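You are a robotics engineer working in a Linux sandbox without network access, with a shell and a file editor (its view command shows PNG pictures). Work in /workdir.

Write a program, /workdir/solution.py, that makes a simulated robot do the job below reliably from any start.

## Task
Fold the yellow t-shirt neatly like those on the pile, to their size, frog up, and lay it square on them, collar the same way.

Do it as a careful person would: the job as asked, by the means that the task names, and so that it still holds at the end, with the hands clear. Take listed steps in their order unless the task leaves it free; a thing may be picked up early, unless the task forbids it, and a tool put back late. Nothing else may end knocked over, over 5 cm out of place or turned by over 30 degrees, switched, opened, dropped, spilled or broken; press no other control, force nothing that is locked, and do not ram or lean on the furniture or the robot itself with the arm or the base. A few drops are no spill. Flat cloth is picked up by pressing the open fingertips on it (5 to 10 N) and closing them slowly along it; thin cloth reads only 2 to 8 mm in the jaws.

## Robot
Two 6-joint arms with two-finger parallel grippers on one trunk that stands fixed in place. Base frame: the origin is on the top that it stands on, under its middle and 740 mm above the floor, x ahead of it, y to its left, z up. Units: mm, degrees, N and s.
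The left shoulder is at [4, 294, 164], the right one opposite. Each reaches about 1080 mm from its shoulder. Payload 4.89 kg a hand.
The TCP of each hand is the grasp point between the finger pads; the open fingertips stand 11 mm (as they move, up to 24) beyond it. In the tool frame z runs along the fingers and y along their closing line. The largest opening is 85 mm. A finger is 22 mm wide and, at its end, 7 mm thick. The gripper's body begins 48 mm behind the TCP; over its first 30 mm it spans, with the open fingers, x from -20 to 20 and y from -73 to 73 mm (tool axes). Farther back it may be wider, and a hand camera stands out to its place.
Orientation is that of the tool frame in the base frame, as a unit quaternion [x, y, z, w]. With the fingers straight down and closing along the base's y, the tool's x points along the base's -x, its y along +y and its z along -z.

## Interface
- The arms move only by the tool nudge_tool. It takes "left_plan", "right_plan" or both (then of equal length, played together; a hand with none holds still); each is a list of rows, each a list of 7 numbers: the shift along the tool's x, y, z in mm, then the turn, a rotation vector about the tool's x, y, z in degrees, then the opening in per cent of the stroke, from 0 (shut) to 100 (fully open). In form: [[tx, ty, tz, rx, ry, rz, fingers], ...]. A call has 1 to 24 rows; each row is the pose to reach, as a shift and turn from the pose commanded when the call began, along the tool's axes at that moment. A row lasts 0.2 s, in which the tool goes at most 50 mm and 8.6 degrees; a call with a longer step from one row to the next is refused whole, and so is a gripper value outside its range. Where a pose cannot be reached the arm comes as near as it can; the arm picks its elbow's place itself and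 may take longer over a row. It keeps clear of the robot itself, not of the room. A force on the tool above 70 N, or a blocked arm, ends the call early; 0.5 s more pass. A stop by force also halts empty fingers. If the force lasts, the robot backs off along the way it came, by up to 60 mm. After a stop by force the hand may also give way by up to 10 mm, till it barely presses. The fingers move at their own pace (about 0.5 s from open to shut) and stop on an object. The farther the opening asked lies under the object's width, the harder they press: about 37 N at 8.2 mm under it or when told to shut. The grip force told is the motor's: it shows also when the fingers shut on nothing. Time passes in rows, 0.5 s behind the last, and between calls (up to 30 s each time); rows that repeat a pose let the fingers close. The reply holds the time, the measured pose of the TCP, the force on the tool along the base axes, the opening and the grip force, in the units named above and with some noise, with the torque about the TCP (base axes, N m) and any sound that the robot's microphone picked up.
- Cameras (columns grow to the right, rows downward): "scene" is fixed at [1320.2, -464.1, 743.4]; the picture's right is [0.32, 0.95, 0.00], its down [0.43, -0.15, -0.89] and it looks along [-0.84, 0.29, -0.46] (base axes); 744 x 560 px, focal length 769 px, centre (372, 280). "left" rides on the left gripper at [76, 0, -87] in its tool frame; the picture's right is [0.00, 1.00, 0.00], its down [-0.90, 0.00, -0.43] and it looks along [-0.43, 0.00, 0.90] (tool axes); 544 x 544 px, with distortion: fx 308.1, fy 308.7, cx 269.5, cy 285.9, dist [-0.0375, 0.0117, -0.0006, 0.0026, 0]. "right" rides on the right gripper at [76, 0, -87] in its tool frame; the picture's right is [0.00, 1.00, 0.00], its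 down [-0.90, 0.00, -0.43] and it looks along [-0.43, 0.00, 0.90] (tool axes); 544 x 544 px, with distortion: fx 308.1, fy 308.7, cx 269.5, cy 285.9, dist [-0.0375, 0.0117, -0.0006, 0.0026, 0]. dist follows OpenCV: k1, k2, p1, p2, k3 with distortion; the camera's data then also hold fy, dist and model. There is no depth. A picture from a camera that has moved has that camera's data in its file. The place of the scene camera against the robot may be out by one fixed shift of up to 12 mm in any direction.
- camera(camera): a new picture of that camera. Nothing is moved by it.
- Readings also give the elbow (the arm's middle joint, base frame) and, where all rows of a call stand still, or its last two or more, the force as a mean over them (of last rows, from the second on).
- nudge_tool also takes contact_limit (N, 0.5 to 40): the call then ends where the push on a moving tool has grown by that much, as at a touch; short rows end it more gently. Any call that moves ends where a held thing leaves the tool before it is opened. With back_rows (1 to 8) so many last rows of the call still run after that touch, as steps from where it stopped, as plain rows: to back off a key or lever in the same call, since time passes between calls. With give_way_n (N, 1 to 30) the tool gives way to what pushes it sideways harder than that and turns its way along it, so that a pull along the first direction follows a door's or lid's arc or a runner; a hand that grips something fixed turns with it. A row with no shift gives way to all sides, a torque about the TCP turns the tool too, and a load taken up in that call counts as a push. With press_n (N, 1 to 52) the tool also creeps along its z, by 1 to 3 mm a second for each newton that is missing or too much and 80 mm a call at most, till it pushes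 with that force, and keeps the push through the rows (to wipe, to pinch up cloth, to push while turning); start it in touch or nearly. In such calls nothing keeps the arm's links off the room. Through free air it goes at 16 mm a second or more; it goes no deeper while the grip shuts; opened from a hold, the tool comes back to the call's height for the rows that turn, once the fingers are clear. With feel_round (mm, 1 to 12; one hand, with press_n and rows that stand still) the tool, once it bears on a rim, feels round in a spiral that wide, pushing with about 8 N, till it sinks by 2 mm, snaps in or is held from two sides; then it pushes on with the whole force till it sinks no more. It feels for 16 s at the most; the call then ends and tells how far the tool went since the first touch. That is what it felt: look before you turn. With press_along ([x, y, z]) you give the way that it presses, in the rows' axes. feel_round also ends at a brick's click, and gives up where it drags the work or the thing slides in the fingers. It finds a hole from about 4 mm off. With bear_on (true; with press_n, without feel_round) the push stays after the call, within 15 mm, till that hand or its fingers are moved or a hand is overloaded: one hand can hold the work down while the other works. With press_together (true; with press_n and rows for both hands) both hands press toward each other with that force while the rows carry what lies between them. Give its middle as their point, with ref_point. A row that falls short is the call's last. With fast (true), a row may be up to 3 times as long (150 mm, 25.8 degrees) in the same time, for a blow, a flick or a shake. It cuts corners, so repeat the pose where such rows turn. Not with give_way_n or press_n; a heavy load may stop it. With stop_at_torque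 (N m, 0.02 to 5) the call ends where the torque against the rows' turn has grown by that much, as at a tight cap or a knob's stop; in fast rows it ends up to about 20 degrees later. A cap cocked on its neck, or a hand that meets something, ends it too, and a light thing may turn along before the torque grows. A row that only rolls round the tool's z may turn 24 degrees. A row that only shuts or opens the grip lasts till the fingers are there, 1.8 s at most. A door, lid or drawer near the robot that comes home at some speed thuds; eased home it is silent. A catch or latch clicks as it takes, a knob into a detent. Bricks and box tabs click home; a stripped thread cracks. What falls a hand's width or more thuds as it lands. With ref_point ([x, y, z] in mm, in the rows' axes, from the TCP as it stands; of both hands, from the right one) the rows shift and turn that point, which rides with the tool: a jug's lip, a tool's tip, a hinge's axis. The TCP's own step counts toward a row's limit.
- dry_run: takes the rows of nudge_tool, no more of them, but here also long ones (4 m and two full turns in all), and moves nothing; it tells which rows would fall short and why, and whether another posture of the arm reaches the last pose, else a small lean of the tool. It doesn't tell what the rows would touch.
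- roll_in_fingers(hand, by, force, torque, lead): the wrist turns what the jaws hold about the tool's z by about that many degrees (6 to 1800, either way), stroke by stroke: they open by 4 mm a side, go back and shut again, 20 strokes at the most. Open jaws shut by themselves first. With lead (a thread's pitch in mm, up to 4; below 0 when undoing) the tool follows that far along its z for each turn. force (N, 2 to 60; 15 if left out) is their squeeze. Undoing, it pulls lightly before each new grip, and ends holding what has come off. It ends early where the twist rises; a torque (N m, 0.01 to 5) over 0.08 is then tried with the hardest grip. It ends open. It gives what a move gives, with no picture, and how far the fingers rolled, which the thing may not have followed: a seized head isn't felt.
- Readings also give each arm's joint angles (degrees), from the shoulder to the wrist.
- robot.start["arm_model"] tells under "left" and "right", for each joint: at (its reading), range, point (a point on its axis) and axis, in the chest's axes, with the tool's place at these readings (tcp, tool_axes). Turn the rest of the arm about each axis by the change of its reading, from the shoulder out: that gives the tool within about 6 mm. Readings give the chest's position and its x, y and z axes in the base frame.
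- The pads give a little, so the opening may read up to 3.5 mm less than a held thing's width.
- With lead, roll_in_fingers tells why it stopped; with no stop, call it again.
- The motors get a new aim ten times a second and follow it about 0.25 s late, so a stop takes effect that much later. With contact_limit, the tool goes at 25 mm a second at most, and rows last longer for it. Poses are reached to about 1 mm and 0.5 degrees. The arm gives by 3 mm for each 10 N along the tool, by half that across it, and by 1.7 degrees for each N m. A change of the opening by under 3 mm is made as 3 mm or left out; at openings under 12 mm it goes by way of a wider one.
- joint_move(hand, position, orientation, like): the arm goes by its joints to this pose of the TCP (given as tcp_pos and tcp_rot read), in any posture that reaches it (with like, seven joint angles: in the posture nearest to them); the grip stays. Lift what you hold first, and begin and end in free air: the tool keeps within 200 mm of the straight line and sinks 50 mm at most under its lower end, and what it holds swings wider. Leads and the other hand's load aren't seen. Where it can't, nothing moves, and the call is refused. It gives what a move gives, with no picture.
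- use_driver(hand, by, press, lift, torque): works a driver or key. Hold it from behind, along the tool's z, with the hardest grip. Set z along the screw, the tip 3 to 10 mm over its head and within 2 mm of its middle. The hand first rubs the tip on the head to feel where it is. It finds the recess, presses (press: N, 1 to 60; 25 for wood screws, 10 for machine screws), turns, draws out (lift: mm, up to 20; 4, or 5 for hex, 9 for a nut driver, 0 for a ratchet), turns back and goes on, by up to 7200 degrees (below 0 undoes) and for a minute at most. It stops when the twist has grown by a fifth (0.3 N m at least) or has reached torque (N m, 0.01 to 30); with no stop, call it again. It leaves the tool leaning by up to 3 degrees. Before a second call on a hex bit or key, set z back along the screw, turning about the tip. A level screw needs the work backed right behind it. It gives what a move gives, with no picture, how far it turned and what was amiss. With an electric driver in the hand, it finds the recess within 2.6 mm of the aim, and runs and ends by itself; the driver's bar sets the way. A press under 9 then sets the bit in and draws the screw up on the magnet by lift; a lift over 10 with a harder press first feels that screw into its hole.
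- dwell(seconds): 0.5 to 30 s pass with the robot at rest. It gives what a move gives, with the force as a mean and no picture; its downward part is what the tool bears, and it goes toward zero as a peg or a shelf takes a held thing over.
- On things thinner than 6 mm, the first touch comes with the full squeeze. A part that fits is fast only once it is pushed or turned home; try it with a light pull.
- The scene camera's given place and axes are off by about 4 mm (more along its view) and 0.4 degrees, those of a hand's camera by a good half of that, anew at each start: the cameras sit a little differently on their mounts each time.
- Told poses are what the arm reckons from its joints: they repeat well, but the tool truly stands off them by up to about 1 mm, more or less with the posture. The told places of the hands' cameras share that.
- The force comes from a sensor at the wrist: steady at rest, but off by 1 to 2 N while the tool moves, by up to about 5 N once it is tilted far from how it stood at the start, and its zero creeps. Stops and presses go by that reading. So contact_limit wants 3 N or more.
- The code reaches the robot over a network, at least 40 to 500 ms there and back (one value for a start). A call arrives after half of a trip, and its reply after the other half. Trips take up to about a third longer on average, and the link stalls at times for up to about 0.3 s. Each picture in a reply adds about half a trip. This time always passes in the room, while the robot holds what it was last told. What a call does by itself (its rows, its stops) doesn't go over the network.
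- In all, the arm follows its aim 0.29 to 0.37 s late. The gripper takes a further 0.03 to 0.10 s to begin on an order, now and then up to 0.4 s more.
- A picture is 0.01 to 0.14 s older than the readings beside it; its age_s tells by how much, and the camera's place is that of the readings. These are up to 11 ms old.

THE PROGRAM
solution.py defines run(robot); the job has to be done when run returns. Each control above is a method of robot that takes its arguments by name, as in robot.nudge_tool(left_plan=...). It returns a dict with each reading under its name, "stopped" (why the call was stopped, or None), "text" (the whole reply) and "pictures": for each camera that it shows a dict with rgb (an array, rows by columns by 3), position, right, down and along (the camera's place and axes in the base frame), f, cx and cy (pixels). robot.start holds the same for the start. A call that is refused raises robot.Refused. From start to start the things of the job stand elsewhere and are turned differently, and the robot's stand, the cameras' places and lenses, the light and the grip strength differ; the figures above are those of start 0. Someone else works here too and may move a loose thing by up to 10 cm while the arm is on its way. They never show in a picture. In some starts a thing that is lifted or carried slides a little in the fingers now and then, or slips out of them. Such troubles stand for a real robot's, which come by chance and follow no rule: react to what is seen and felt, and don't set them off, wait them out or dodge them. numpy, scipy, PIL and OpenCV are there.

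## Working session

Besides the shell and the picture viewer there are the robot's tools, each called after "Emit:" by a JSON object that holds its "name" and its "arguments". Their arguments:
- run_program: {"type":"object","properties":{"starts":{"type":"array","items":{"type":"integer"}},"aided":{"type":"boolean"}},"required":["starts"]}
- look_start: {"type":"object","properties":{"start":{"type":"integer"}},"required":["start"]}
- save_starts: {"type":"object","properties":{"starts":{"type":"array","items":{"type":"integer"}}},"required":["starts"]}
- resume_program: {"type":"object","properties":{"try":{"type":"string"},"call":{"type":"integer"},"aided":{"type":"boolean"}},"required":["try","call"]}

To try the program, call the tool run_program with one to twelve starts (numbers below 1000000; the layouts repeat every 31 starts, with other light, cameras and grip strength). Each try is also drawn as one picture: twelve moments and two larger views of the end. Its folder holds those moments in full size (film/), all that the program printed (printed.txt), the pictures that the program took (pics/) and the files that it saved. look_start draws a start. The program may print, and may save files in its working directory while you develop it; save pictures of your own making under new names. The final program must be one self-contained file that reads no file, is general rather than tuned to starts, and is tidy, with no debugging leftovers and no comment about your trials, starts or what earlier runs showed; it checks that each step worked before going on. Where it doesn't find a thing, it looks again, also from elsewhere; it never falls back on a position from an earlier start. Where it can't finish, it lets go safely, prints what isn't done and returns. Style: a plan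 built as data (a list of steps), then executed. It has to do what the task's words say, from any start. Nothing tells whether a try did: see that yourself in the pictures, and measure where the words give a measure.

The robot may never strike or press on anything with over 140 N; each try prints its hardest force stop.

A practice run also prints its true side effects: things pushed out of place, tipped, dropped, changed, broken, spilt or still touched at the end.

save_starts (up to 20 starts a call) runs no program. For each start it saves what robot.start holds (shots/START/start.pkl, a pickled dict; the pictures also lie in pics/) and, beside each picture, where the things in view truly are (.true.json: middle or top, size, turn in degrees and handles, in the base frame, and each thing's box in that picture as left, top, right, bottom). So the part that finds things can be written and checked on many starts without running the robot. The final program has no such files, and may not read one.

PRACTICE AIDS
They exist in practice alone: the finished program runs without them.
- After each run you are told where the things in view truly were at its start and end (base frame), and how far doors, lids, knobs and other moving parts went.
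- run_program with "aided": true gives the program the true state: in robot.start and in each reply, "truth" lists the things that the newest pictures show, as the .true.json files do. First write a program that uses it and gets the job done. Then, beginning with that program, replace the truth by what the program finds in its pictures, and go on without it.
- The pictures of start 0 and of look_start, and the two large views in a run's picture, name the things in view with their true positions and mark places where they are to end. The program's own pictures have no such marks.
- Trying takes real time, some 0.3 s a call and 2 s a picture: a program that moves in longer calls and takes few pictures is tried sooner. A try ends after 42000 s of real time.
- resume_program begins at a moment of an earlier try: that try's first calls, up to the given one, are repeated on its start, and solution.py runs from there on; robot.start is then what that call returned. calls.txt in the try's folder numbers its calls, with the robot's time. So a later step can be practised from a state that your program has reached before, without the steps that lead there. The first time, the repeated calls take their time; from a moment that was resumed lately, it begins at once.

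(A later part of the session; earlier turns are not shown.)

```bash
cd /workdir && ls dev && cat mk.sh && wc -l dev/*.py && cat dev/job.py
```

```text
body.py
core.py
devwrap.py
e1.py
e2.py
e3.py
fake.py
handle.py
job.py
job8.py
keys.py
kin.py
ld.py
lib0.py
r1.py
r2.py
r3.py
rx.py
seq.py
vis0.py
vision.py
zoom.py
#!/bin/bash
cd /workdir/dev; cat "$@" > ../solution.py
   21 dev/body.py
  309 dev/core.py
   27 dev/devwrap.py
   15 dev/e1.py
   32 dev/e2.py
   42 dev/e3.py
   35 dev/fake.py
   76 dev/handle.py
  292 dev/job.py
  275 dev/job8.py
    1 dev/keys.py
   19 dev/kin.py
    9 dev/ld.py
   65 dev/lib0.py
   33 dev/r1.py
   29 dev/r2.py
   13 dev/r3.py
   10 dev/rx.py
   35 dev/seq.py
   15 dev/vis0.py
  255 dev/vision.py
    9 dev/zoom.py
 1617 total


# ---------------------------------------------------------------- the job

def note(*text):
    pass


def eye_over(xy, height, tilt=12.0):
    """The hand's pose that puts its camera over a place."""
    return Way(at(xy, height) - tool_axes(0.0, (tilt, 0.0))[0] @ [76, 0, -87 - TIP], 0.0, STROKE, (tilt, 0.0), slack=15)


class Job:
    variant = 0

    def __init__(self, robot):
        self.arms = Arms(robot)
        self.pile = self.view = self.shirt = self.body = None
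        self.edge = 550.0
        self.side = 1.0
        self.moves = []
        self.travel = None

    # ---- looking

    @property
    def near(self):
        return HANDS[int(self.side > 0)]

    @property
    def far(self):
        return HANDS[int(self.side < 0)]

    def parking(self):
        x, y = self.pile.middle
        return {self.near: eye_over((440, -150 * self.side), 665),
                self.far: eye_over((np.clip(x + 20, 290, 440), self.side * np.clip(abs(y), 270, 320)), 520)}

    def survey(self):
        for x, y in ((400, 240), (320, 300), (470, 180)):
            self.arms.travel({hand: [eye_over((x, y * SIDE[hand]), 560)] for hand in HANDS})
            views = [TopView(self.arms.picture(hand), 4.0) for hand in HANDS]
            piles = [pile for pile in (find_pile(view, 42.0) for view in views) if pile]
            if piles:
                self.pile, self.pile_frog = piles[0]
                self.side = np.sign(self.pile.middle[1])
                self.edge = min(view.far_edge() for view in views)
                note("pile", self.pile, "edge", self.edge)
                return True
        return False

    def off_pile(self, view):
        corners = self.pile.corners(8)
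        shape = np.concatenate([view.shifted(corners, z) for z in (0, self.pile.height)])
        return view.cloth & ~paint(cv2.convexHull(shape.astype(np.float32))[:, 0])

    def look(self):
        poses = self.parking()
        self.arms.travel({hand: [pose] for hand, pose in poses.items()})
        found = find_pile(TopView(self.arms.picture(self.far), 4.0), self.pile.height)
        if found and np.linalg.norm(found[0].middle - self.pile.middle) < 130:
            self.pile, self.pile_frog = found
        self.view = TopView(self.arms.picture(self.near), 4.0)
        for last in (False, False, True):
            parts = pieces(ndimage.binary_opening(self.off_pile(self.view), iterations=2), 4000)
            self.shirt = parts[0] if parts else None
            if last or parts and self.view.shows_all_of(self.shirt):
                break
            x, y = GRID[grow(self.shirt, 5) & ~self.view.seen].mean(0) if parts else (250, 0)
            eye = np.clip(x + 60, 280, 620), -self.side * np.clip(-self.side * y, 0, 300)
            self.arms.travel({self.near: [eye_over(eye, 480)], self.far: [poses[self.far]]})
            self.view.add(TopView(self.arms.picture(self.near), 4.0))
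        if self.shirt is None:
            raise Setback("the shirt is not in sight")

    def shows(self, colour):
        return (colour & self.shirt).sum() * PX ** 2 > 150

    # ---- room on the table

    def place_for(self, half, angle, spread, x_wanted):
        """The pose near this heading in which a shape (half of it, along and across) lies best on the free table."""
        shape = np.r_[half, np.multiply(half, [1, -1])]
        options = []
        middles = np.stack(np.meshgrid(np.arange(250, 500, 10), -self.side * np.arange(0, 320, 10)), -1).reshape(-1, 1, 2)
        for turn in np.arange(-spread, spread + 1, 5):
            points = middles + Box(np.zeros(2), angle + turn, 0, 0).point(*shape.T)
            x, y = points[..., 0], np.abs(points[..., 1])
            over = [35 - self.pile.distance(points), x - self.edge + 15, (y - 420) / 2,
                    (200 - np.hypot(x - 60, y - 420)) / 2, (150 - np.hypot(x, y)) / 2]
            cost = sum(np.maximum(part, 0).max(1) ** 2 for part in over) + 0.5 * turn ** 2
            cost += 0.01 * middles[:, 0, 1] ** 2 + 0.03 * (middles[:, 0, 0] - x_wanted) ** 2
            options.append((cost.min(), middles[cost.argmin(), 0].astype(float), angle + turn))
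        _, middle, angle = min(options, key=lambda option: option[0])
        note("place", middle, angle)
        return middle, direction(angle)

    def folding_heading(self):
        """The collar's heading for folding: away from that of the pile, since the shirt is turned over onto it."""
        return 0.0 if abs(wrap(self.pile.angle)) > 90 else 180.0

    # ---- carrying

    def take(self, choices, hands=HANDS):
        """Pinches the first of these sets of grips that the arms have room for; returns each hand's route."""
        parking = self.parking()
        tried = []
        for grips in choices:
            tried.append(assign(grips, parking, hands))
            if tried[-1][0] > -3:
                break
        room, chosen = max(tried, key=lambda option: option[0], default=(-np.inf, {}))
        note("take %d room %.0f" % (len(tried), room), {h: (g.spot, round(y)) for h, (g, y) in chosen.items()})
        if room < -15:
            raise Setback("the arms cannot reach a carry")
        self.arms.travel({hand: chosen[hand][0].approach(chosen[hand][1]) if hand in chosen else [parking[hand]] * 2
                          for hand in HANDS})
        self.pinch(chosen, 3)
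        if not all(self.arms.holds(hand) for hand in chosen):
            raise Setback("a pinch came up empty")
        return {hand: grip.onward(yaw) for hand, (grip, yaw) in chosen.items()}

    def pinch(self, hands, holds):
        self.arms.send({hand: np.array([self.arms.pose[hand].vector()] * holds + [replace(self.arms.pose[hand], opening=0.0).vector()])
                        for hand in hands}, press_n=PRESS)

    def let_go(self):
        paths = {}
        for hand in HANDS:
            way = self.arms.here(hand)
            if way.opening < 10 and way.tip[2] > 80:
                way = replace(way, tip=at(way.tip, 80), slack=45)
            paths[hand] = [way, replace(way, opening=50), replace(way, tip=at(way.tip, max(way.tip[2], 130)), opening=50, slack=45)]
        self.arms.send(self.arms.plan(paths)[0])

    # ---- spreading

    def lay_by_one(self, tip):
        spot, closing = tip_grip(self.shirt, tip)
        middle, travel = self.place_for([[-270, 60], [-150, 80], [0, 90], [200, 0]], -90 * self.side, 30, 400)
        turn = np.clip(wrap(heading(travel) - closing + 90, 180), -45, 45)
        route = laying(spot, middle + 200 * travel, travel, 460, turn, -10)
        self.arms.move(self.take([[Grip(spot, closing, route, top=10)]], [self.near]))

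    def lay_by_two(self, grips, sites, length, widest):
        """Hangs the shirt between two pinches, draws it taut and lays it down at a site (end, travel, turn, lean)."""
        spots, closings = zip(*grips)
        line = unit(spots[0] - spots[1])
        span = np.linalg.norm(spots[0] - spots[1]) - sum(take_up(closing, line) for closing in closings) / 2
        routes = self.take([Grip(spot, closing, route) for spot, closing, route in zip(spots, closings, between(
            spots, laying(np.mean(spots, 0), end, travel, length, turn, 40, lean), span))] for end, travel, turn, lean in sites)
        if widest > span + 12:
            outward = unit(routes["left"][3].tip - routes["right"][3].tip)
            taut = {hand: replace(route[3], tip=route[3].tip + SIDE[hand] * outward * (widest - span) / 2)
                    for hand, route in routes.items()}
            self.arms.move({hand: route[:4] + [taut[hand]] for hand, route in routes.items()}, upto=4)
            self.arms.move({hand: [replace(way, lean=self.arms.pose[hand].lean, slack=9, speed=5)]
                            for hand, way in taut.items()}, contact_limit=3.5)
            gained = np.linalg.norm(self.arms.pose["left"].tip - self.arms.pose["right"].tip) - 4 - span
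            note("span", span, "gained", gained)
            routes = {hand: [replace(way, tip=way.tip + SIDE[hand] * outward * gained / 2) for way in route[4:]]
                      for hand, route in routes.items()}
        self.arms.move(routes)

    def lay_by_ends(self, tips):
        middle, travel = self.place_for([[165, 220], [60, 200], [0, 145], [-80, 145], [-165, 145]], 0.0, 20, 430)
        turn = wrap(heading(across(travel)) - heading(tips[0] - tips[1]), 180)
        sites = [(middle + 165 * travel, travel, turn, 0.0), (middle + 165 * travel, travel, wrap(turn + 180), 0.0)]
        self.lay_by_two([tip_grip(self.shirt, tip) for tip in tips], sites[:1 + (abs(turn) > 50)], 335, 430)

    def lay_by_hem(self, corners):
        """Lays the shirt face down by its hem: with the collar as for folding, or else a quarter turn nearer to that."""
        axis = across(unit(corners[1] - corners[0]))
        short = ((outline(self.shirt) - corners[0]) @ axis).max() < 375
        face_up = self.shows(self.view.water) or short != self.shows(self.view.frog)
        note("face up", face_up)
        sites = []
        for collar, spread in ((self.folding_heading(), 25), (90 * self.side, 15), (-90 * self.side, 15)):
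            middle, toward = self.place_for(SHIRT - [SHIRT_LENGTH / 2, 0], collar, spread, 400)
            turn = wrap(heading(toward) - heading(axis) + 180 * face_up)
            if abs(turn) < 135:
                sites.append((middle - 200 * toward, -toward, turn, 40.0 * face_up))
        self.lay_by_two([tip_grip(self.shirt, corner) for corner in corners], sites, 425, 255)

    def spread(self):
        """One more move toward a shirt that lies flat."""
        body, off = find_body(self.shirt)
        hem = find_hem(self.view, self.shirt)
        rim = outline(self.shirt)
        ends = farthest_pair(self.shirt)
        last = self.moves[-1] if self.moves else None
        note("body", body, "off %.0f" % off, "hem", hem, "ends", ends, "area", self.shirt.sum() * PX ** 2)
        if body and body.length > 370 and off < 15:
            hem = [rim[(rim @ direction(body.angle + turn)).argmax()] for turn in (135, -135)]
        if hem:
            move = "hem", self.lay_by_hem, hem
        elif last == "ends":
            deepest = rim[((rim - ends[0]) @ across(unit(ends[1] - ends[0]))).__abs__().argmax()]
            move = "deepest", self.lay_by_ends, (deepest, rim[np.linalg.norm(rim - deepest, axis=1).argmax()])
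        elif last not in (None, "deepest") and np.linalg.norm(ends[0] - ends[1]) > 320:
            move = "ends", self.lay_by_ends, ends
        else:
            move = "one", self.lay_by_one, rim[np.linalg.norm(rim - GRID[self.shirt].mean(0), axis=1).argmax()]
        name, action, where = move
        note("MOVE", name)
        self.moves.append(None)
        action(where)
        self.moves[-1] = name

    def lies_flat(self):
        body, off = find_body(self.shirt)
        if body is None or self.shows(self.view.frog) or abs(wrap(body.angle - self.folding_heading())) > 45:
            return False
        aside = body.local(outline(self.shirt))[:, 1]
        note("flat?", body, "off %.1f" % off, "sleeves", aside.min(), aside.max())
        self.body = body
        return body.length > 405 and off < 12

    # ---- folding

    def fold_side(self, sign, tilt=0.0):
        body = self.body
        axis, inward = direction(body.angle), -sign * across(direction(body.angle))
        rim = outline(self.shirt)
        along, aside = body.local(rim).T
        diagonal = unit(axis + inward)
        corner = edge_grip(self.shirt, rim[(rim @ diagonal).argmin()], diagonal, heading(diagonal) + 90, 4.5)
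        cuff = np.where(along > 40, sign * aside + 0.3 * along, 0).argmax()
        if sign * aside[cuff] > 210:
            sleeve = tip_grip(self.shirt, rim[cuff])
        else:
            sleeve = edge_grip(self.shirt, body.point(body.length / 2 - 115, sign * 260), inward, body.angle, 7.0)
        crease = body.point(0.0, sign * (self.pile.width / 2 + 3))
        grips = []
        for (spot, closing), loss in ((corner, 11.0), (sleeve, 22.0)):
            out = across(direction(closing))
            lean = -tilt * out * np.sign(out @ inward)
            end = spot + inward * (2 * (crease - spot) @ inward - loss)
            grips.append(Grip(spot, closing, folding(spot, end, 6.0, first=lean), top=5, lean=lean))
        self.arms.move(self.take([grips]))

    def overhang(self, sign):
        """How far the shirt stands out beyond the line of this side's fold."""
        along, aside = self.body.local(outline(self.shirt)).T
        profile = [np.max(sign * aside[np.abs(along - a) < 10], initial=0) - self.pile.width / 2 for a in np.arange(-190, 200, 47)]
        note("profile", sign, np.array(profile))
        return max(profile)

    def fold_half(self):
        body = self.body
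        axis = direction(body.angle)
        rim = outline(self.shirt)
        along = body.local(rim)[:, 0]
        crease = along.max() - 215
        grips = []
        for sign in (1, -1):
            diagonal = unit(axis - sign * across(axis))
            spot, closing = edge_grip(self.shirt, rim[(rim @ diagonal).argmin()], diagonal, heading(diagonal) + 90, 4.5)
            a, b = body.local(spot)
            grips.append(Grip(spot, closing, folding(spot, body.point(2 * crease - a - 28, b - sign * 5), 14.0), top=8))
        self.arms.move(self.take([grips]))

    def lay_on_pile(self, mode=0):
        body = self.body
        along, aside = body.local(outline(self.shirt)).T
        fold = np.median(along[(np.abs(aside) < 60) & (along < along.min() + 50)])
        close = along < fold + 45
        sides, length = (aside[close].max(), aside[close].min()), along.max() - fold
        note("packet", fold, sides, length)
        out, travel = -direction(body.angle), -direction(self.pile.angle)
        turn = wrap(self.pile.angle - heading(out))
        inset, margin, slant, opening, tilt, top = [(12, 18, 0, 50.0, 25.0, 5), (12, 12, 45, 50.0, 25.0, 5), (10, 18, 0, 50.0, 45.0, 4)][mode]
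        spots = [body.point(fold + inset, side - sign * margin) for side, sign in zip(sides, (1, -1))]
        closings = [heading(out) - sign * slant for sign in (1, -1)]
        z = self.pile.height
        first, end = self.pile.point(self.pile.length / 2 + 20), self.pile.point(8 - self.pile.length / 2)
        start, way = np.mean(spots, 0), np.linalg.norm(end - first)
        route = [Way(at(start, 45), 0.0, 0.0, out * tilt), Way(at(start - out * 60, 140), 0.0, 0.0, speed=30),
                 Way(at(start - out * 150, length + z + 35), 0.0, 0.0, speed=30),
                 Way(at((start - out * 150 + first) / 2, length + z + 40), turn / 2, 0.0, speed=36),
                 Way(at(first, length + z + 35), turn, 0.0, speed=30), Way(at(first + travel * 20, length + z), turn, 0.0, speed=20)]
        route += [Way(at(first + travel * way * far, z + length * high + 6), turn, 0.0, travel * 45 * far, speed=30)
                  for far, high in ((0.35, 0.72), (0.75, 0.35))]
        route += [Way(at(end, z + 6), turn, 0.0, travel * 45, speed=20), Way(at(end, z + 4), turn, 30.0, travel * 45),
                  Way(at(end + travel * 35, z + 20), turn, 30.0, travel * 45), Way(at(end + travel * 35, z + 90), turn, 30.0)]
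        routes = between(spots, route, np.linalg.norm(spots[0] - spots[1]))
        routes = self.take([[Grip(spot, closing, route, top, opening, direction(closing) * tilt)
                             for spot, closing, route in zip(spots, closings, routes)]])
        self.arms.move(routes, upto=3)
        self.arms.picture("scene")
        self.arms.move({hand: route[3:] for hand, route in routes.items()})
```

```bash
cd /workdir && cat dev/core.py
```

```text
import itertools
from dataclasses import dataclass, replace

import cv2
import numpy as np
from scipy import ndimage, optimize
from scipy.spatial.transform import Rotation

HANDS = ("left", "right")
SIDE = {"left": 1.0, "right": -1.0}
DOWN = np.diag([-1.0, 1.0, -1.0])
UP = np.array([0.0, 0.0, 1.0])
TIP = 24.0            # shut fingertips beyond the TCP
STROKE = 85.0
FINGER = 7.0          # a fingertip's thickness
OPENING = 32.0        # a pinch starts from this opening
WALL = 550.0          # the arms stay over their own table
ROW_MM, ROW_DEG, CALL_ROWS = 48.0, 8.0, 24


class Setback(Exception):
    """A move did not go as planned."""


# ---------------------------------------------------------------- geometry

def unit(v):
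    v = np.asarray(v, float)
    return v / max(np.linalg.norm(v), 1e-9)


def heading(v):
    return float(np.degrees(np.arctan2(v[1], v[0])))


def direction(angle):
    return np.array([np.cos(np.radians(angle)), np.sin(np.radians(angle))])


def across(v):
    return np.array([-v[1], v[0]])


def wrap(angle, period=360.0):
    return (angle + period / 2) % period - period / 2


def at(xy, z):
    return np.array([xy[0], xy[1], z], float)


def tool_axes(yaw, lean):
    """Tool frames for a yaw and for leans (degrees that the wrist leans along x and y)."""
    lean = np.atleast_2d(lean)
    tilt = Rotation.from_rotvec(np.c_[-lean[:, 1], lean[:, 0], np.zeros(len(lean))], degrees=True)
    return (tilt * Rotation.from_euler("z", yaw, degrees=True)).as_matrix() @ DOWN


def tcp_offset(axes, opening):
    """From the place between the fingertips, at the height of their lowest corner, to the TCP."""
    dip = 11 * np.abs(axes[..., 2, 0]) + (opening / 2 + FINGER) * np.abs(axes[..., 2, 1])
    return np.multiply.outer(dip, UP) - TIP * axes[..., 2]


def yaw_and_lean(axes):
    back = -axes[:, 2]
    lean = unit(back[:2]) * np.degrees(np.arccos(np.clip(back[2], -1, 1)))
    level = DOWN @ tool_axes(0.0, lean)[0].T @ axes
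    return heading(-level[:2, 0]), lean


# ---------------------------------------------------------------- arm model

TOOL_BALLS = np.array([[0, 0, -185, 48], [0, 0, -130, 46], [0, 0, -75, 40], [0, 42, -50, 24],
                       [0, -42, -50, 24], [82, 0, -110, 34], [-38, 0, -85, 28], [0, 0, -260, 55]], float)
RADII = np.r_[80, 66, 56, 56, 56, 64, 64, 45, 45, 58, 55, 55, TOOL_BALLS[:, 3], 14, 14]
ELBOW, WRIST, HAND = 6, 9, 12
MAST = np.array([[25, 0, 65, 55]] + [[-0.24 * z + 12, 0, z, 24] for z in range(130, 900, 50)], float)


def gaps(a, radii_a, b, radii_b):
    """Least gap between two sets of balls, for each pose of the first."""
    apart = np.linalg.norm(a[:, :, None] - b, axis=-1)
    return (apart - radii_a[:, None] - radii_b).min(axis=(1, 2))


def arm_balls(hand, tip, axes, opening):
    """Balls that cover the arm in these tool poses, and its room (mm) to each of its limits."""
    s = SIDE[hand]
    base = np.array([60.0, 420.0 * s, 164.0])
    z = axes[:, :, 2]
    tcp = tip - TIP * z
    hub = tcp - 242 * z - base
    radius = np.hypot(hub[:, 0], hub[:, 1])
    turn = np.arctan2(hub[:, 1], hub[:, 0]) + s * np.arcsin(134 / np.maximum(radius, 135))
    out = np.c_[np.cos(turn), np.sin(turn), np.zeros(len(turn))]
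    inward = -s * np.cross(UP, out)
    link = -s * np.cross(z, inward)
    link /= np.linalg.norm(link, axis=1, keepdims=True)
    wrist = hub - 100 * link
    far, high = (wrist * out).sum(1), wrist[:, 2]
    span = np.hypot(far, high)
    bend = np.arccos(np.clip((span ** 2 - 425 ** 2 - 392 ** 2) / (2 * 425 * 392), -1, 1))
    rise = np.arctan2(far, high) - np.arctan2(392 * np.sin(bend), 425 + 392 * np.cos(bend))
    roll = np.degrees(np.arctan2((np.cross(link, -axes[:, :, 0]) * z).sum(1), -(link * axes[:, :, 0]).sum(1)))
    upper = 425 * (np.sin(rise)[:, None] * out + np.cos(rise)[:, None] * UP)
    elbow = upper + 7 * inward
    knuckle = wrist - 127 * inward
    links = [0 * upper - 100 * UP] + [138 * inward + upper * t for t in np.linspace(0, 1, 5)]
    links += [elbow + (knuckle - elbow) * t for t in np.linspace(0, 1, 4)] + [wrist, hub]
    tool = np.r_[TOOL_BALLS[:, :3], [[0, sign * (opening / 2 + FINGER), 0] for sign in (1, -1)]]
    balls = np.concatenate([np.stack(links, 1) + base, tcp[:, None] + tool @ axes.transpose(0, 2, 1)], 1)
    wide = np.abs(balls[:, :, 1])
    room = np.stack([
        805 - span, span - 168, radius - 190, 165 - np.abs(roll),
        WALL - 72 - wide[:, [ELBOW, WRIST]].max(1),
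        (WALL - wide[:, WRIST + 1:] - RADII[WRIST + 1:]).min(1),
        (balls[:, WRIST:-2, 2] - RADII[WRIST:-2]).min(1) + 10,
        gaps(balls[:, 1:], RADII[1:], MAST[:, :3], MAST[:, 3]) - 10,
        gaps(balls[:, HAND:], RADII[HAND:], balls[:, None, :6], RADII[:6]) - 5], 1)
    return balls, room


def crowding(room, comfort=12.0):
    return (np.maximum(comfort - room, 0) ** 2).sum(-1)


# ---------------------------------------------------------------- motion

@dataclass
class Way:
    """A waypoint of one hand: fingertip place, yaw, opening (mm), lean, and how far the lean may differ."""
    tip: np.ndarray
    yaw: float
    opening: float
    lean: tuple = (0.0, 0.0)
    slack: float = 60.0
    level: bool = False       # keep both fingertips at one height
    speed: float = ROW_MM

    def vector(self):
        return np.r_[self.tip, self.yaw, self.opening, self.lean]

    def leans(self):
        if self.level:
            return self.lean + np.arange(-(self.slack // 5), self.slack // 5 + 1)[:, None] * 5 * direction(self.yaw)
        steps = np.arange(-(self.slack // 9), self.slack // 9 + 1) * 9
        grid = np.stack(np.meshgrid(steps, steps), -1).reshape(-1, 2)
        grid = self.lean + grid[np.hypot(*grid.T) <= self.slack]
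        return grid[np.hypot(*grid.T) <= max(55, np.hypot(*self.lean) + 1)]


def refine(paths):
    """Cuts the hands' paths into short parts; returns the nodes and where the given waypoints lie among them."""
    nodes = {hand: [path[0]] for hand, path in paths.items()}
    marks = [0]
    for k in range(1, len(paths["left"])):
        steps = [np.abs(path[k].vector() - path[k - 1].vector()) for path in paths.values()]
        parts = 1 + int(max(max(np.linalg.norm(step[:3]) / 90, step[3] / 28) for step in steps))
        for hand, path in paths.items():
            a, b = path[k - 1], path[k]
            for t in np.arange(1, parts) / parts:
                v = a.vector() + t * (b.vector() - a.vector())
                free = 60.0 if v[2] > 110 and max(a.slack, b.slack) > 0 else max(a.slack, b.slack)
                nodes[hand].append(Way(v[:3], v[3], v[4], v[5:], free, speed=b.speed))
            nodes[hand].append(b)
        marks.append(marks[-1] + parts)
    return nodes, marks


def choose_leans(nodes):
    """Leans the tools along their paths so that both arms keep clear; returns the poses, the least room and the cost."""
    options = {}
    for hand, ways in nodes.items():
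        options[hand] = []
        for way in ways:
            leans = way.leans()
            balls, room = arm_balls(hand, way.tip, tool_axes(way.yaw, leans), way.opening)
            options[hand].append((leans, balls, room, crowding(room) + 0.05 * ((leans - way.lean) ** 2).sum(1)))
    chosen, least, costs = {}, {}, {}
    for hand, other in (HANDS, HANDS[::-1]) * 2:
        total, links, rooms = np.zeros(1), [], []
        for k, (leans, balls, room, cost) in enumerate(options[hand]):
            room = room.min(1)
            if other in chosen:
                between = gaps(balls[:, ELBOW:], RADII[ELBOW:], options[other][k][1][chosen[other][k], 1:], RADII[1:]) - 22
                cost, room = cost + crowding(between[:, None]), np.minimum(room, between)
            step = total[:, None] + 0.1 * ((options[hand][max(k - 1, 0)][0][:, None] - leans) ** 2).sum(-1)
            links.append(step.argmin(0))
            rooms.append(room)
            total = step.min(0) + cost
        picks, costs[hand] = [int(total.argmin())], total.min()
        for link in links[:0:-1]:
            picks.append(int(link[picks[-1]]))
        chosen[hand] = picks[::-1]
        left_over = np.array([room[i] for room, i in zip(rooms, chosen[hand])])
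        least[hand] = left_over[-1] if left_over[0] < 0 and (np.diff(np.minimum(left_over, 0)) >= 0).all() else left_over[1:].min()
    poses = {hand: np.array([replace(way, lean=option[0][i]).vector()
                             for way, option, i in zip(nodes[hand], options[hand], chosen[hand])]) for hand in HANDS}
    return poses, min(least.values()), sum(costs.values())


class Arms:
    """Moves both hands through waypoints given in the base frame."""

    def __init__(self, robot):
        self.robot = robot
        self.reading = robot.start
        self.pose = {}
        for hand in HANDS:
            self.pose[hand] = Way(np.zeros(3), 0.0, 0.0 if self.reading[hand + "_finger_force"] > 5 else self.width(hand))
            self.follow(hand, True)

    def width(self, hand):
        return float(self.reading[hand + "_gripper_width"])

    def force(self, hand):
        return np.array(self.reading[hand + "_force"])

    def holds(self, hand):
        return self.width(hand) > 0.8

    def follow(self, hand, turned):
        """Brings the commanded pose, which the rows count from, in line with the reading."""
        way = self.pose[hand]
        axes = Rotation.from_quat(self.reading[hand + "_tcp_rot"]).as_matrix()
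        yaw, lean = yaw_and_lean(axes)
        if turned or max(abs(wrap(yaw - way.yaw)), *np.abs(lean - way.lean)) > 2:
            way = replace(way, yaw=way.yaw + wrap(yaw - way.yaw), lean=lean)
        axes = tool_axes(way.yaw, way.lean)[0]
        push = -self.force(hand) @ axes[:, 2]
        tcp = np.array(self.reading[hand + "_tcp_pos"]) + axes[:, 2] * (0.3 * push if push > 3 else 0)
        self.pose[hand] = replace(way, tip=tcp - tcp_offset(axes, way.opening))

    def here(self, hand):
        return replace(self.pose[hand], slack=0.0, level=False, speed=ROW_MM)

    def plan(self, paths, upto=None):
        """Rows (pose vectors) for each hand up to a waypoint, the arms' least room, and how awkward the paths are."""
        count = len(next(iter(paths.values())))
        full = {hand: [self.here(hand)] + list(paths.get(hand, [self.here(hand)] * count)) for hand in HANDS}
        nodes, marks = refine(full)
        poses, room, cost = choose_leans(nodes)
        effort = np.zeros(marks[-1])
        for hand in paths:
            change = np.diff(poses[hand], axis=0)
            turn = np.linalg.norm(change[:, [3, 5, 6]], axis=1)
            shift = np.linalg.norm(change[:, :3], axis=1) + 0.8 * np.hypot(*change[:, 5:].T)
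            effort = np.maximum.reduce([effort, turn / (ROW_DEG - 0.5), np.abs(change[:, 4]) / 40,
                                        shift / [way.speed for way in nodes[hand][1:]]])
        clock = np.r_[0, np.cumsum(effort + 1e-3)]
        times = np.concatenate([np.linspace(clock[a], clock[b], int(clock[b] - clock[a]) + 2)[1:]
                                for a, b in zip(marks, marks[1:][:upto])])
        rows = {hand: np.stack([np.interp(times, clock, column) for column in poses[hand].T], 1) for hand in paths}
        return rows, room, cost + 10 * len(times)

    def send(self, rows, **options):
        """Plays rows; returns why they were stopped, if they were."""
        count = len(next(iter(rows.values())))
        for part in np.array_split(np.arange(count), -(-count // CALL_ROWS)):
            plans = {}
            for hand, poses in rows.items():
                way, poses = self.pose[hand], poses[part]
                start = tool_axes(way.yaw, way.lean)[0]
                axes = np.concatenate([tool_axes(v[3], v[5:]) for v in poses])
                shifts = (poses[:, :3] + tcp_offset(axes, poses[:, 4]) - way.tip - tcp_offset(start, way.opening)) @ start
                turns = Rotation.from_matrix(start.T @ axes).as_rotvec(degrees=True)
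                plans[hand + "_plan"] = np.c_[shifts, turns, np.clip(poses[:, 4] / STROKE * 100, 0, 100)].tolist()
            try:
                self.reading = self.robot.nudge_tool(**plans, **options)
                stopped = self.reading["stopped"]
            except self.robot.Refused as refusal:
                self.reading = self.robot.dwell(seconds=0.5)
                stopped = str(refusal)
            for hand, poses in rows.items():
                v = poses[part[-1]]
                shut = stopped and self.pose[hand].opening == 0 and self.width(hand) < 15
                self.pose[hand] = Way(v[:3], v[3], 0.0 if shut else v[4], v[5:])
                self.follow(hand, bool(stopped))
                if not stopped and not options and np.linalg.norm(self.pose[hand].tip - v[:3]) > 14:
                    stopped = "the %s hand fell short" % hand
            if stopped:
                return stopped
        return None

    def play(self, plan, **options):
        rows, room, _ = plan
        if room < -15:
            raise Setback("the arms have no room for a move")
        stopped = self.send(rows, **options)
        if stopped and not ("contact_limit" in options and "as was asked" in stopped):
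            raise Setback(stopped)

    def move(self, paths, upto=None, **options):
        self.play(self.plan(paths, upto), **options)

    def travel(self, paths):
        """Takes the empty hands to their paths and along them, one after the other where that gives more room."""
        plans = [self.plan(paths)]
        if plans[0][1] < 5:
            for first, second in (HANDS, HANDS[::-1]):
                waiting = replace(self.here(second), slack=45.0 if self.pose[second].tip[2] > 60 else 0.0)
                plans.append(self.plan({first: paths[first][:1] + paths[first], second: [waiting] + paths[second]}))
            home = {hand: [Way(np.array([430.0, 290 * SIDE[hand], 300.0]), 0.0, self.pose[hand].opening)] for hand in HANDS}
            plans.append(self.plan({hand: home[hand] + paths[hand] for hand in HANDS}))
        self.play(min(plans, key=lambda plan: plan[2]))

    def picture(self, camera):
        return self.robot.camera(camera=camera)["pictures"][camera]
```

```bash
cd /workdir && cat dev/vision.py dev/handle.py
```

```text
# ---------------------------------------------------------------- vision

SHIRT_LENGTH, SHIRT_WIDTH = 428.0, 302.0
# half the outline of the spread shirt, up from the hem and out from the middle
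SHIRT = np.array([[0, 151], [110, 151], [232, 152], [225, 180], [303, 243], [380, 132], [428, 52]], float)
PX = 2.0
ORIGIN = np.array([-20.0, -540.0])
GRID = ORIGIN + PX * np.stack(np.meshgrid(np.arange(410), np.arange(540), indexing="ij"), -1)


def sample(image, points, outside=0.0):
    return ndimage.map_coordinates(image.astype(float), np.moveaxis((points - ORIGIN) / PX, -1, 0),
                                   order=1, cval=outside)


def paint(polygon):
    mask = np.zeros(GRID.shape[:2], np.uint8)
    cv2.fillPoly(mask, [np.round((polygon - ORIGIN) / PX)[:, ::-1].astype(np.int32)], 1)
    return mask > 0


def grow(mask, mm):
    return cv2.distanceTransform((~mask).astype(np.uint8), cv2.DIST_L2, 5) <= mm / PX


def pieces(mask, least):
    """The connected parts of a mask that cover at least so many square millimetres, largest first."""
    labels, _ = ndimage.label(mask)
    areas = np.bincount(labels.ravel())[1:] * PX ** 2
    return [labels == i + 1 for i in np.argsort(-areas) if areas[i] >= least]


class TopView:
    """A hand camera's picture laid out on a level plane, with the colours taken relative to the table's."""

    def __init__(self, picture, height):
        self.picture, self.eye, self.height = picture, np.array(picture["position"], float), height
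        rgb, self.seen = self.pixels(GRID)
        middle = rgb[self.seen & (np.abs(GRID[..., 0] - 330) < 200) & (np.abs(GRID[..., 1]) < 480)]
        blueness = middle[:, 2] / middle.sum(1)
        self.colour = rgb / np.median(middle[blueness > np.percentile(blueness, 85) - 0.04], axis=0)
        red, green, blue = cv2.GaussianBlur(self.colour, (0, 0), 0.7).transpose(2, 0, 1)
        yellow = (blue < 0.7 * green) & (green > 0.76 * red) & (green - blue > 0.14)
        self.frog = self.seen & (green > 1.2 * red) & (green > 1.25 * blue) & (green > 0.3)
        self.water = self.seen & (green > 1.25 * red) & (blue > 1.2 * red) & (green > 0.4) & grow(yellow, 25)
        cloth = self.seen & (yellow | self.frog | self.water | grow(self.frog, 30) & (green > 1.2 * red)) & (GRID[..., 0] > 10) & (np.abs(GRID[..., 1]) < 530)
        self.cloth = ndimage.binary_fill_holes(ndimage.binary_closing(ndimage.binary_opening(cloth), iterations=2))

    def pixels(self, points):
        """The colours at a grid of places on the plane, and which of them the picture shows."""
        camera = self.picture
        rays = np.dstack([points, np.full(points.shape[:2], self.height)]) - self.eye
        depth = np.maximum(rays @ camera["along"], 1.0)
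        u, v = rays @ camera["right"] / depth, rays @ camera["down"] / depth
        k1, k2, p1, p2, k3 = camera.get("dist", np.zeros(5))
        r = np.minimum(u * u + v * v, 2)
        gain = 1 + r * (k1 + r * (k2 + r * k3))
        column = camera["f"] * (u * gain + 2 * p1 * u * v + p2 * (r + 2 * u * u)) + camera["cx"]
        row = camera.get("fy", camera["f"]) * (v * gain + p1 * (r + 2 * v * v) + 2 * p2 * u * v) + camera["cy"]
        image = np.asarray(camera["rgb"], np.float32)
        fingers = (v > 0.55) | (v > 0.125) & (np.abs(u) > 0.3) & (np.abs(u) < 0.3 + 1.6 * v)
        seen = (r < 2) & (row > 1) & (column > 1) & (column < image.shape[1] - 2) & ~fingers
        return cv2.remap(image, column.astype(np.float32), row.astype(np.float32), cv2.INTER_LINEAR) + 1, seen

    def shifted(self, points, height):
        """Where points that stand at another height show in this view."""
        return self.eye[:2] + (points - self.eye[:2]) * (self.eye[2] - self.height) / (self.eye[2] - height)

    def placed(self, points, height):
        """Where points of this view are if they stand at another height."""
        return self.eye[:2] + (points - self.eye[:2]) * (self.eye[2] - height) / (self.eye[2] - self.height)

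    def shows_all_of(self, mask):
        return bool(self.seen[grow(mask, 5)].all())

    def add(self, other):
        """Fills in from another view what this one does not show."""
        for name in ("cloth", "frog", "water", "seen"):
            setattr(self, name, getattr(self, name) | getattr(other, name) & ~ndimage.binary_erosion(self.seen, iterations=3))

    def far_edge(self):
        """How far ahead the bare table reaches."""
        bare = self.seen & ~grow(self.cloth, 25) & (np.abs(GRID[..., 1]) < 440)
        shade = np.log(cv2.GaussianBlur(self.colour, (0, 0), 1.0) + 0.02)
        step = np.abs(shade[6:] - shade[:-6]).max(-1) > 0.13
        both = bare[6:] & bare[:-6]
        edge = ((step & both).sum(1) > 0.75 * both.sum(1)) & (both.sum(1) > 25) & (GRID[3:-3, 0, 0] > 420)
        return float(GRID[3:-3, 0, 0][edge][0]) + 5 if edge.any() else float(GRID[bare][:, 0].max())


@dataclass
class Box:
    """A rectangle: its middle, the heading of its collar end, and its size along and across that."""
    middle: np.ndarray
    angle: float
    length: float
    width: float
    height: float = 0.0

    def point(self, along, aside=0.0):
        axis = direction(self.angle)
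        return self.middle + np.multiply.outer(along, axis) + np.multiply.outer(aside, across(axis))

    def local(self, points):
        axis = direction(self.angle)
        return (points - self.middle) @ np.stack([axis, across(axis)], 1)

    def corners(self, margin=0.0):
        return self.point(np.array([1, 1, -1, -1]) * (self.length / 2 + margin),
                          np.array([1, -1, -1, 1]) * (self.width / 2 + margin))

    def distance(self, points):
        over = np.abs(self.local(points)) - [self.length / 2, self.width / 2]
        return np.linalg.norm(np.maximum(over, 0), axis=-1) + np.minimum(over.max(-1), 0)


def outline(mask):
    contours, _ = cv2.findContours(mask.astype(np.uint8), cv2.RETR_EXTERNAL, cv2.CHAIN_APPROX_NONE)
    return ORIGIN + PX * max(contours, key=len)[:, 0, ::-1]


def fit_box(view, mask, toward, height):
    """The rectangle of a folded shirt whose top is at this height, with its collar end roughly toward a heading."""
    rim = view.placed(outline(mask), height)
    eye = view.eye[:2]

    def sides(angle):
        normals = np.array([direction(angle + 90 * k) for k in range(4)])
        reach = rim @ normals.T
        return normals, reach, np.percentile(reach, 92, axis=0)

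    def misfit(angle):
        _, reach, ends = sides(angle)
        return np.minimum(np.abs(reach - ends).min(1), 8).mean()

    angle = min(np.arange(toward - 44, toward + 45), key=misfit)
    normals, _, ends = sides(angle)
    beyond = np.maximum(normals @ eye - ends, 0)
    ends = ends + PX / 2 - beyond * height / (view.eye[2] - height)
    middle = normals[0] * (ends[0] - ends[2]) / 2 + normals[1] * (ends[1] - ends[3]) / 2
    return Box(middle, float(wrap(angle)), ends[0] + ends[2], ends[1] + ends[3], height)


def frog_middle(view, mask):
    frogs = pieces(view.frog & mask, 1500)
    return GRID[frogs[0]].mean(0) if frogs else None


def find_pile(view, height):
    """The squarest piece of cloth that shows a frog."""
    found = []
    for mask in pieces(view.cloth, 20000):
        frog = frog_middle(view, mask)
        if frog is not None and view.shows_all_of(mask):
            box = fit_box(view, mask, heading(GRID[mask].mean(0) - frog), height)
            found.append((np.abs(box.distance(view.placed(outline(mask), height))).mean(), box, view.placed(frog, height)))
    found = sorted((entry for entry in found if entry[0] < 8), key=lambda entry: entry[0])
    return found[0][1:] if found else None


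def depth_map(mask):
    """How far each place lies inside a mask (mm; below zero outside)."""
    return PX * (ndimage.distance_transform_edt(mask) - ndimage.distance_transform_edt(~mask))


def footing(inside, spots, closing):
    """How far inside the cloth both open fingers stand."""
    half = (OPENING + FINGER) / 2 * direction(closing).T
    return np.minimum(sample(inside, spots + half), sample(inside, spots - half))


def tip_grip(mask, tip):
    """The spot nearest to a tip of the cloth where both fingers find cloth, and the heading of their closing line."""
    points = GRID[mask]
    pointing = heading(tip - points[np.linalg.norm(points - tip, axis=1) < 60].mean(0))
    depth, shift, turn = (part.ravel() for part in np.meshgrid(np.arange(16, 60, 2), np.arange(-12, 13, 2), [90, 65, 115, 0]))
    spots = tip - np.outer(depth, direction(pointing)) + np.outer(shift, direction(pointing + 90))
    lacking = np.maximum(4.5 - footing(depth_map(mask), spots, pointing + turn), 0)
    best = (np.hypot(depth, shift) + np.abs(turn - 90) / 8 + 10 * lacking).argmin()
    return spots[best], pointing + turn[best]


def edge_grip(mask, outside, inward, closing, least):
    """The first spot on the way in from outside where both fingers stand at least so far inside the cloth."""
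    spots = outside + np.outer(np.arange(0, 200), inward)
    return spots[np.minimum(footing(depth_map(mask), spots, closing), least).argmax()], closing


def stitching(view, edge):
    """How clearly a dark line runs along a piece of the outline, a hem's width inside it."""
    dips = []
    for part in np.array_split(edge[8:-8], 7):
        along = np.linalg.svd(part - part.mean(0))[2][0]
        along *= np.sign(along @ (part[-1] - part[0]))
        strip = part.mean(0) + np.arange(-18, 19)[:, None, None] * along + np.arange(0, 24)[:, None] * across(along)
        shade = np.log(view.pixels(strip)[0][..., :2].mean(axis=(0, 2)))
        dips.append((np.minimum(shade[:-8], shade[8:]) - shade[4:-4])[4:].max())
    return float(np.median(dips))


def find_hem(view, mask):
    """The two ends of a straight, stitched edge of a hem's length; the cloth lies to the left of their line."""
    rim = outline(mask)
    count = len(rim)
    back, ahead = (np.roll(rim, k, 0) - rim for k in (10, -10))
    bend = wrap(np.degrees(np.arctan2(ahead[:, 1], ahead[:, 0]) - np.arctan2(-back[:, 1], -back[:, 0])))
    corners = np.flatnonzero((bend > 40) & (bend + np.arange(count) * 1e-6 == ndimage.maximum_filter1d(
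        bend + np.arange(count) * 1e-6, 21, mode="wrap")))
    found = []
    for i, j in itertools.permutations(corners, 2):
        edge, chord = np.roll(rim, -i, 0)[:(j - i) % count + 1], rim[j] - rim[i]
        if 255 < np.linalg.norm(chord) < 330 and np.abs((edge - rim[i]) @ across(unit(chord))).max() < 22:
            found.append((stitching(view, edge), rim[i], rim[j]))
    found = sorted((entry for entry in found if entry[0] > 0.04), key=lambda entry: -entry[0])
    return found[0][1:] if found else None


def farthest_pair(mask):
    rim = outline(mask)
    i, j = np.unravel_index(np.linalg.norm(rim[:, None] - rim, axis=-1).argmax(), (len(rim), len(rim)))
    return rim[i], rim[j]


def shirt_points(body, points):
    """Places on a shirt's body, given as in SHIRT."""
    return body.point(*((points / [SHIRT_LENGTH, SHIRT_WIDTH] - [0.5, 0]) * [body.length, body.width]).T)


def find_body(mask):
    """The shirt's body where its hem and both sides show, and how far its shoulders are off their places."""
    rim, inside = outline(mask), depth_map(mask)
    steps = np.linspace(0, 1, 12)[:, None]
    lines = [a + steps * np.subtract(b, a) for a, b in (((0, 10), (0, 120)), ((30, 151), (190, 151)), ((385, 124), (422, 62)))]
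    hem, sides, shoulders = (np.r_[line, line * [1, -1]] for line in lines)

    def misfit(numbers, points):
        return sample(inside, shirt_points(Box(numbers[:2], *numbers[2:]), points), -30)

    guesses = []
    for angle in range(0, 360, 4):
        a, b = (rim[(rim @ direction(angle + turn)).argmax()] for turn in (135, -135))
        width, axis = np.linalg.norm(a - b), across(unit(b - a))
        if 230 < width < 330:
            guesses.append(np.r_[(a + b + axis * SHIRT_LENGTH) / 2, heading(axis), SHIRT_LENGTH, max(width, 280)])
    if not guesses:
        return None, np.inf
    probes = np.r_[hem, sides, shoulders]
    guess = min(guesses, key=lambda numbers: np.minimum(np.abs(misfit(numbers, probes)), 25).mean())
    fit = optimize.least_squares(lambda numbers: np.r_[misfit(numbers, probes), (numbers[3] - SHIRT_LENGTH) / 4],
                                 guess, loss="soft_l1", f_scale=3.0, max_nfev=40).x
    if np.abs(misfit(fit, np.r_[hem, sides])).mean() > 7 or fit[3] < 270 or not 265 < fit[4] < 335:
        return None, np.inf
    return Box(fit[:2], *fit[2:]), np.abs(misfit(fit, shoulders)).reshape(2, -1).mean(1).max()


# ---------------------------------------------------------------- handling cloth

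PRESS = 7.0


@dataclass
class Grip:
    """One hand's part in a carry: where it pinches, the heading of its closing line, and where it goes from there.

    The yaws of the route count from the yaw of the pinch."""
    spot: np.ndarray
    closing: float
    route: list
    top: float = 7.0
    opening: float = OPENING
    lean: tuple = (0.0, 0.0)
    slack: float = 45.0

    def approach(self, yaw):
        return [Way(at(self.spot, self.top + rise), yaw, self.opening, self.lean, self.slack, True) for rise in (60, 0)]

    def onward(self, yaw):
        return [replace(way, yaw=way.yaw + yaw) for way in self.route]


def assign(grips, parking, hands=HANDS):
    """Picks the hands for these grips, and their yaws, that suit the arms best."""
    options = []
    for order in itertools.permutations(hands, len(grips)):
        for yaws in itertools.product(*([wrap(grip.closing - 90), wrap(grip.closing + 90)] for grip in grips)):
            paths = {hand: grip.approach(yaw) + grip.onward(yaw) for hand, grip, yaw in zip(order, grips, yaws)}
            count = len(paths[order[0]])
            _, room, cost = choose_leans(refine({hand: paths.get(hand, [parking[hand]] * count) for hand in HANDS})[0])
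            options.append((cost + 0.5 * max(np.abs(yaws)), room, dict(zip(order, zip(grips, yaws)))))
    return min(options, key=lambda option: option[0])[1:]


def take_up(closing, line):
    """How much cloth a pinch gathers on each of its sides, along a line."""
    return OPENING / 2 * abs(direction(closing) @ line)


def between(spots, route, span):
    """The routes of two hands that keep a span between them while their middle follows a route."""
    angle = heading(spots[0] - spots[1])
    return [[replace(way, tip=way.tip + at(direction(angle + way.yaw), 0) * sign * span / 2) for way in route]
            for sign in (1, -1)]


def hoisting(start, end, height, turn):
    """The route that lifts cloth at one place and hangs it up, turned, over another."""
    return [Way(at(start, 110), 0.0, 0.0)] + [
        Way(at(start + share * (end - start), 110 + (height - 110) * min(1.6 * share, 1)), share * turn, 0.0)
        for share in (0.3, 0.65, 1.0)]


def laying(start, end, travel, length, turn, drag, lean=0.0):
    """The route that hangs cloth of this length up, lays it down so that it trails behind a place, and lets go."""
    first = end - travel * (length + drag)
    lean = travel * lean
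    return hoisting(start, first, length + 25, turn) + [
        Way(at(first + travel * 45, length - 20), turn, 0.0), Way(at(end - travel * 55, 40), turn, 0.0, lean),
        Way(at(end, 5), turn, 0.0, lean), Way(at(end + travel * 3, 5), turn, OPENING, lean),
        Way(at(end + travel * 15, 70), turn, OPENING, lean)]


def folding(spot, end, rest, lean=50.0, first=(0.0, 0.0)):
    """The route that folds a pinched spot over to a place, lets it go at this height and draws the hand back."""
    radius, inward = np.linalg.norm(end - spot) / 2, unit(end - spot)
    lean = inward * lean
    route = [Way(at(spot + inward * radius * far, radius * high + rest * far / 2 + 4), 0.0, 0.0, lean * part + np.multiply(first, 1 - part))
             for far, high, part in ((0.3, 0.7, 0.25), (1.0, 0.85, 0.6), (1.7, 0.5, 0.9))]
    return route + [Way(at(end, rest), 0.0, 0.0, lean), Way(at(end, rest), 0.0, 24.0, lean),
                    Way(at(end + inward * 30, rest + 20), 0.0, 24.0, lean), Way(at(end + inward * 30, rest + 75), 0.0, 24.0)]
```

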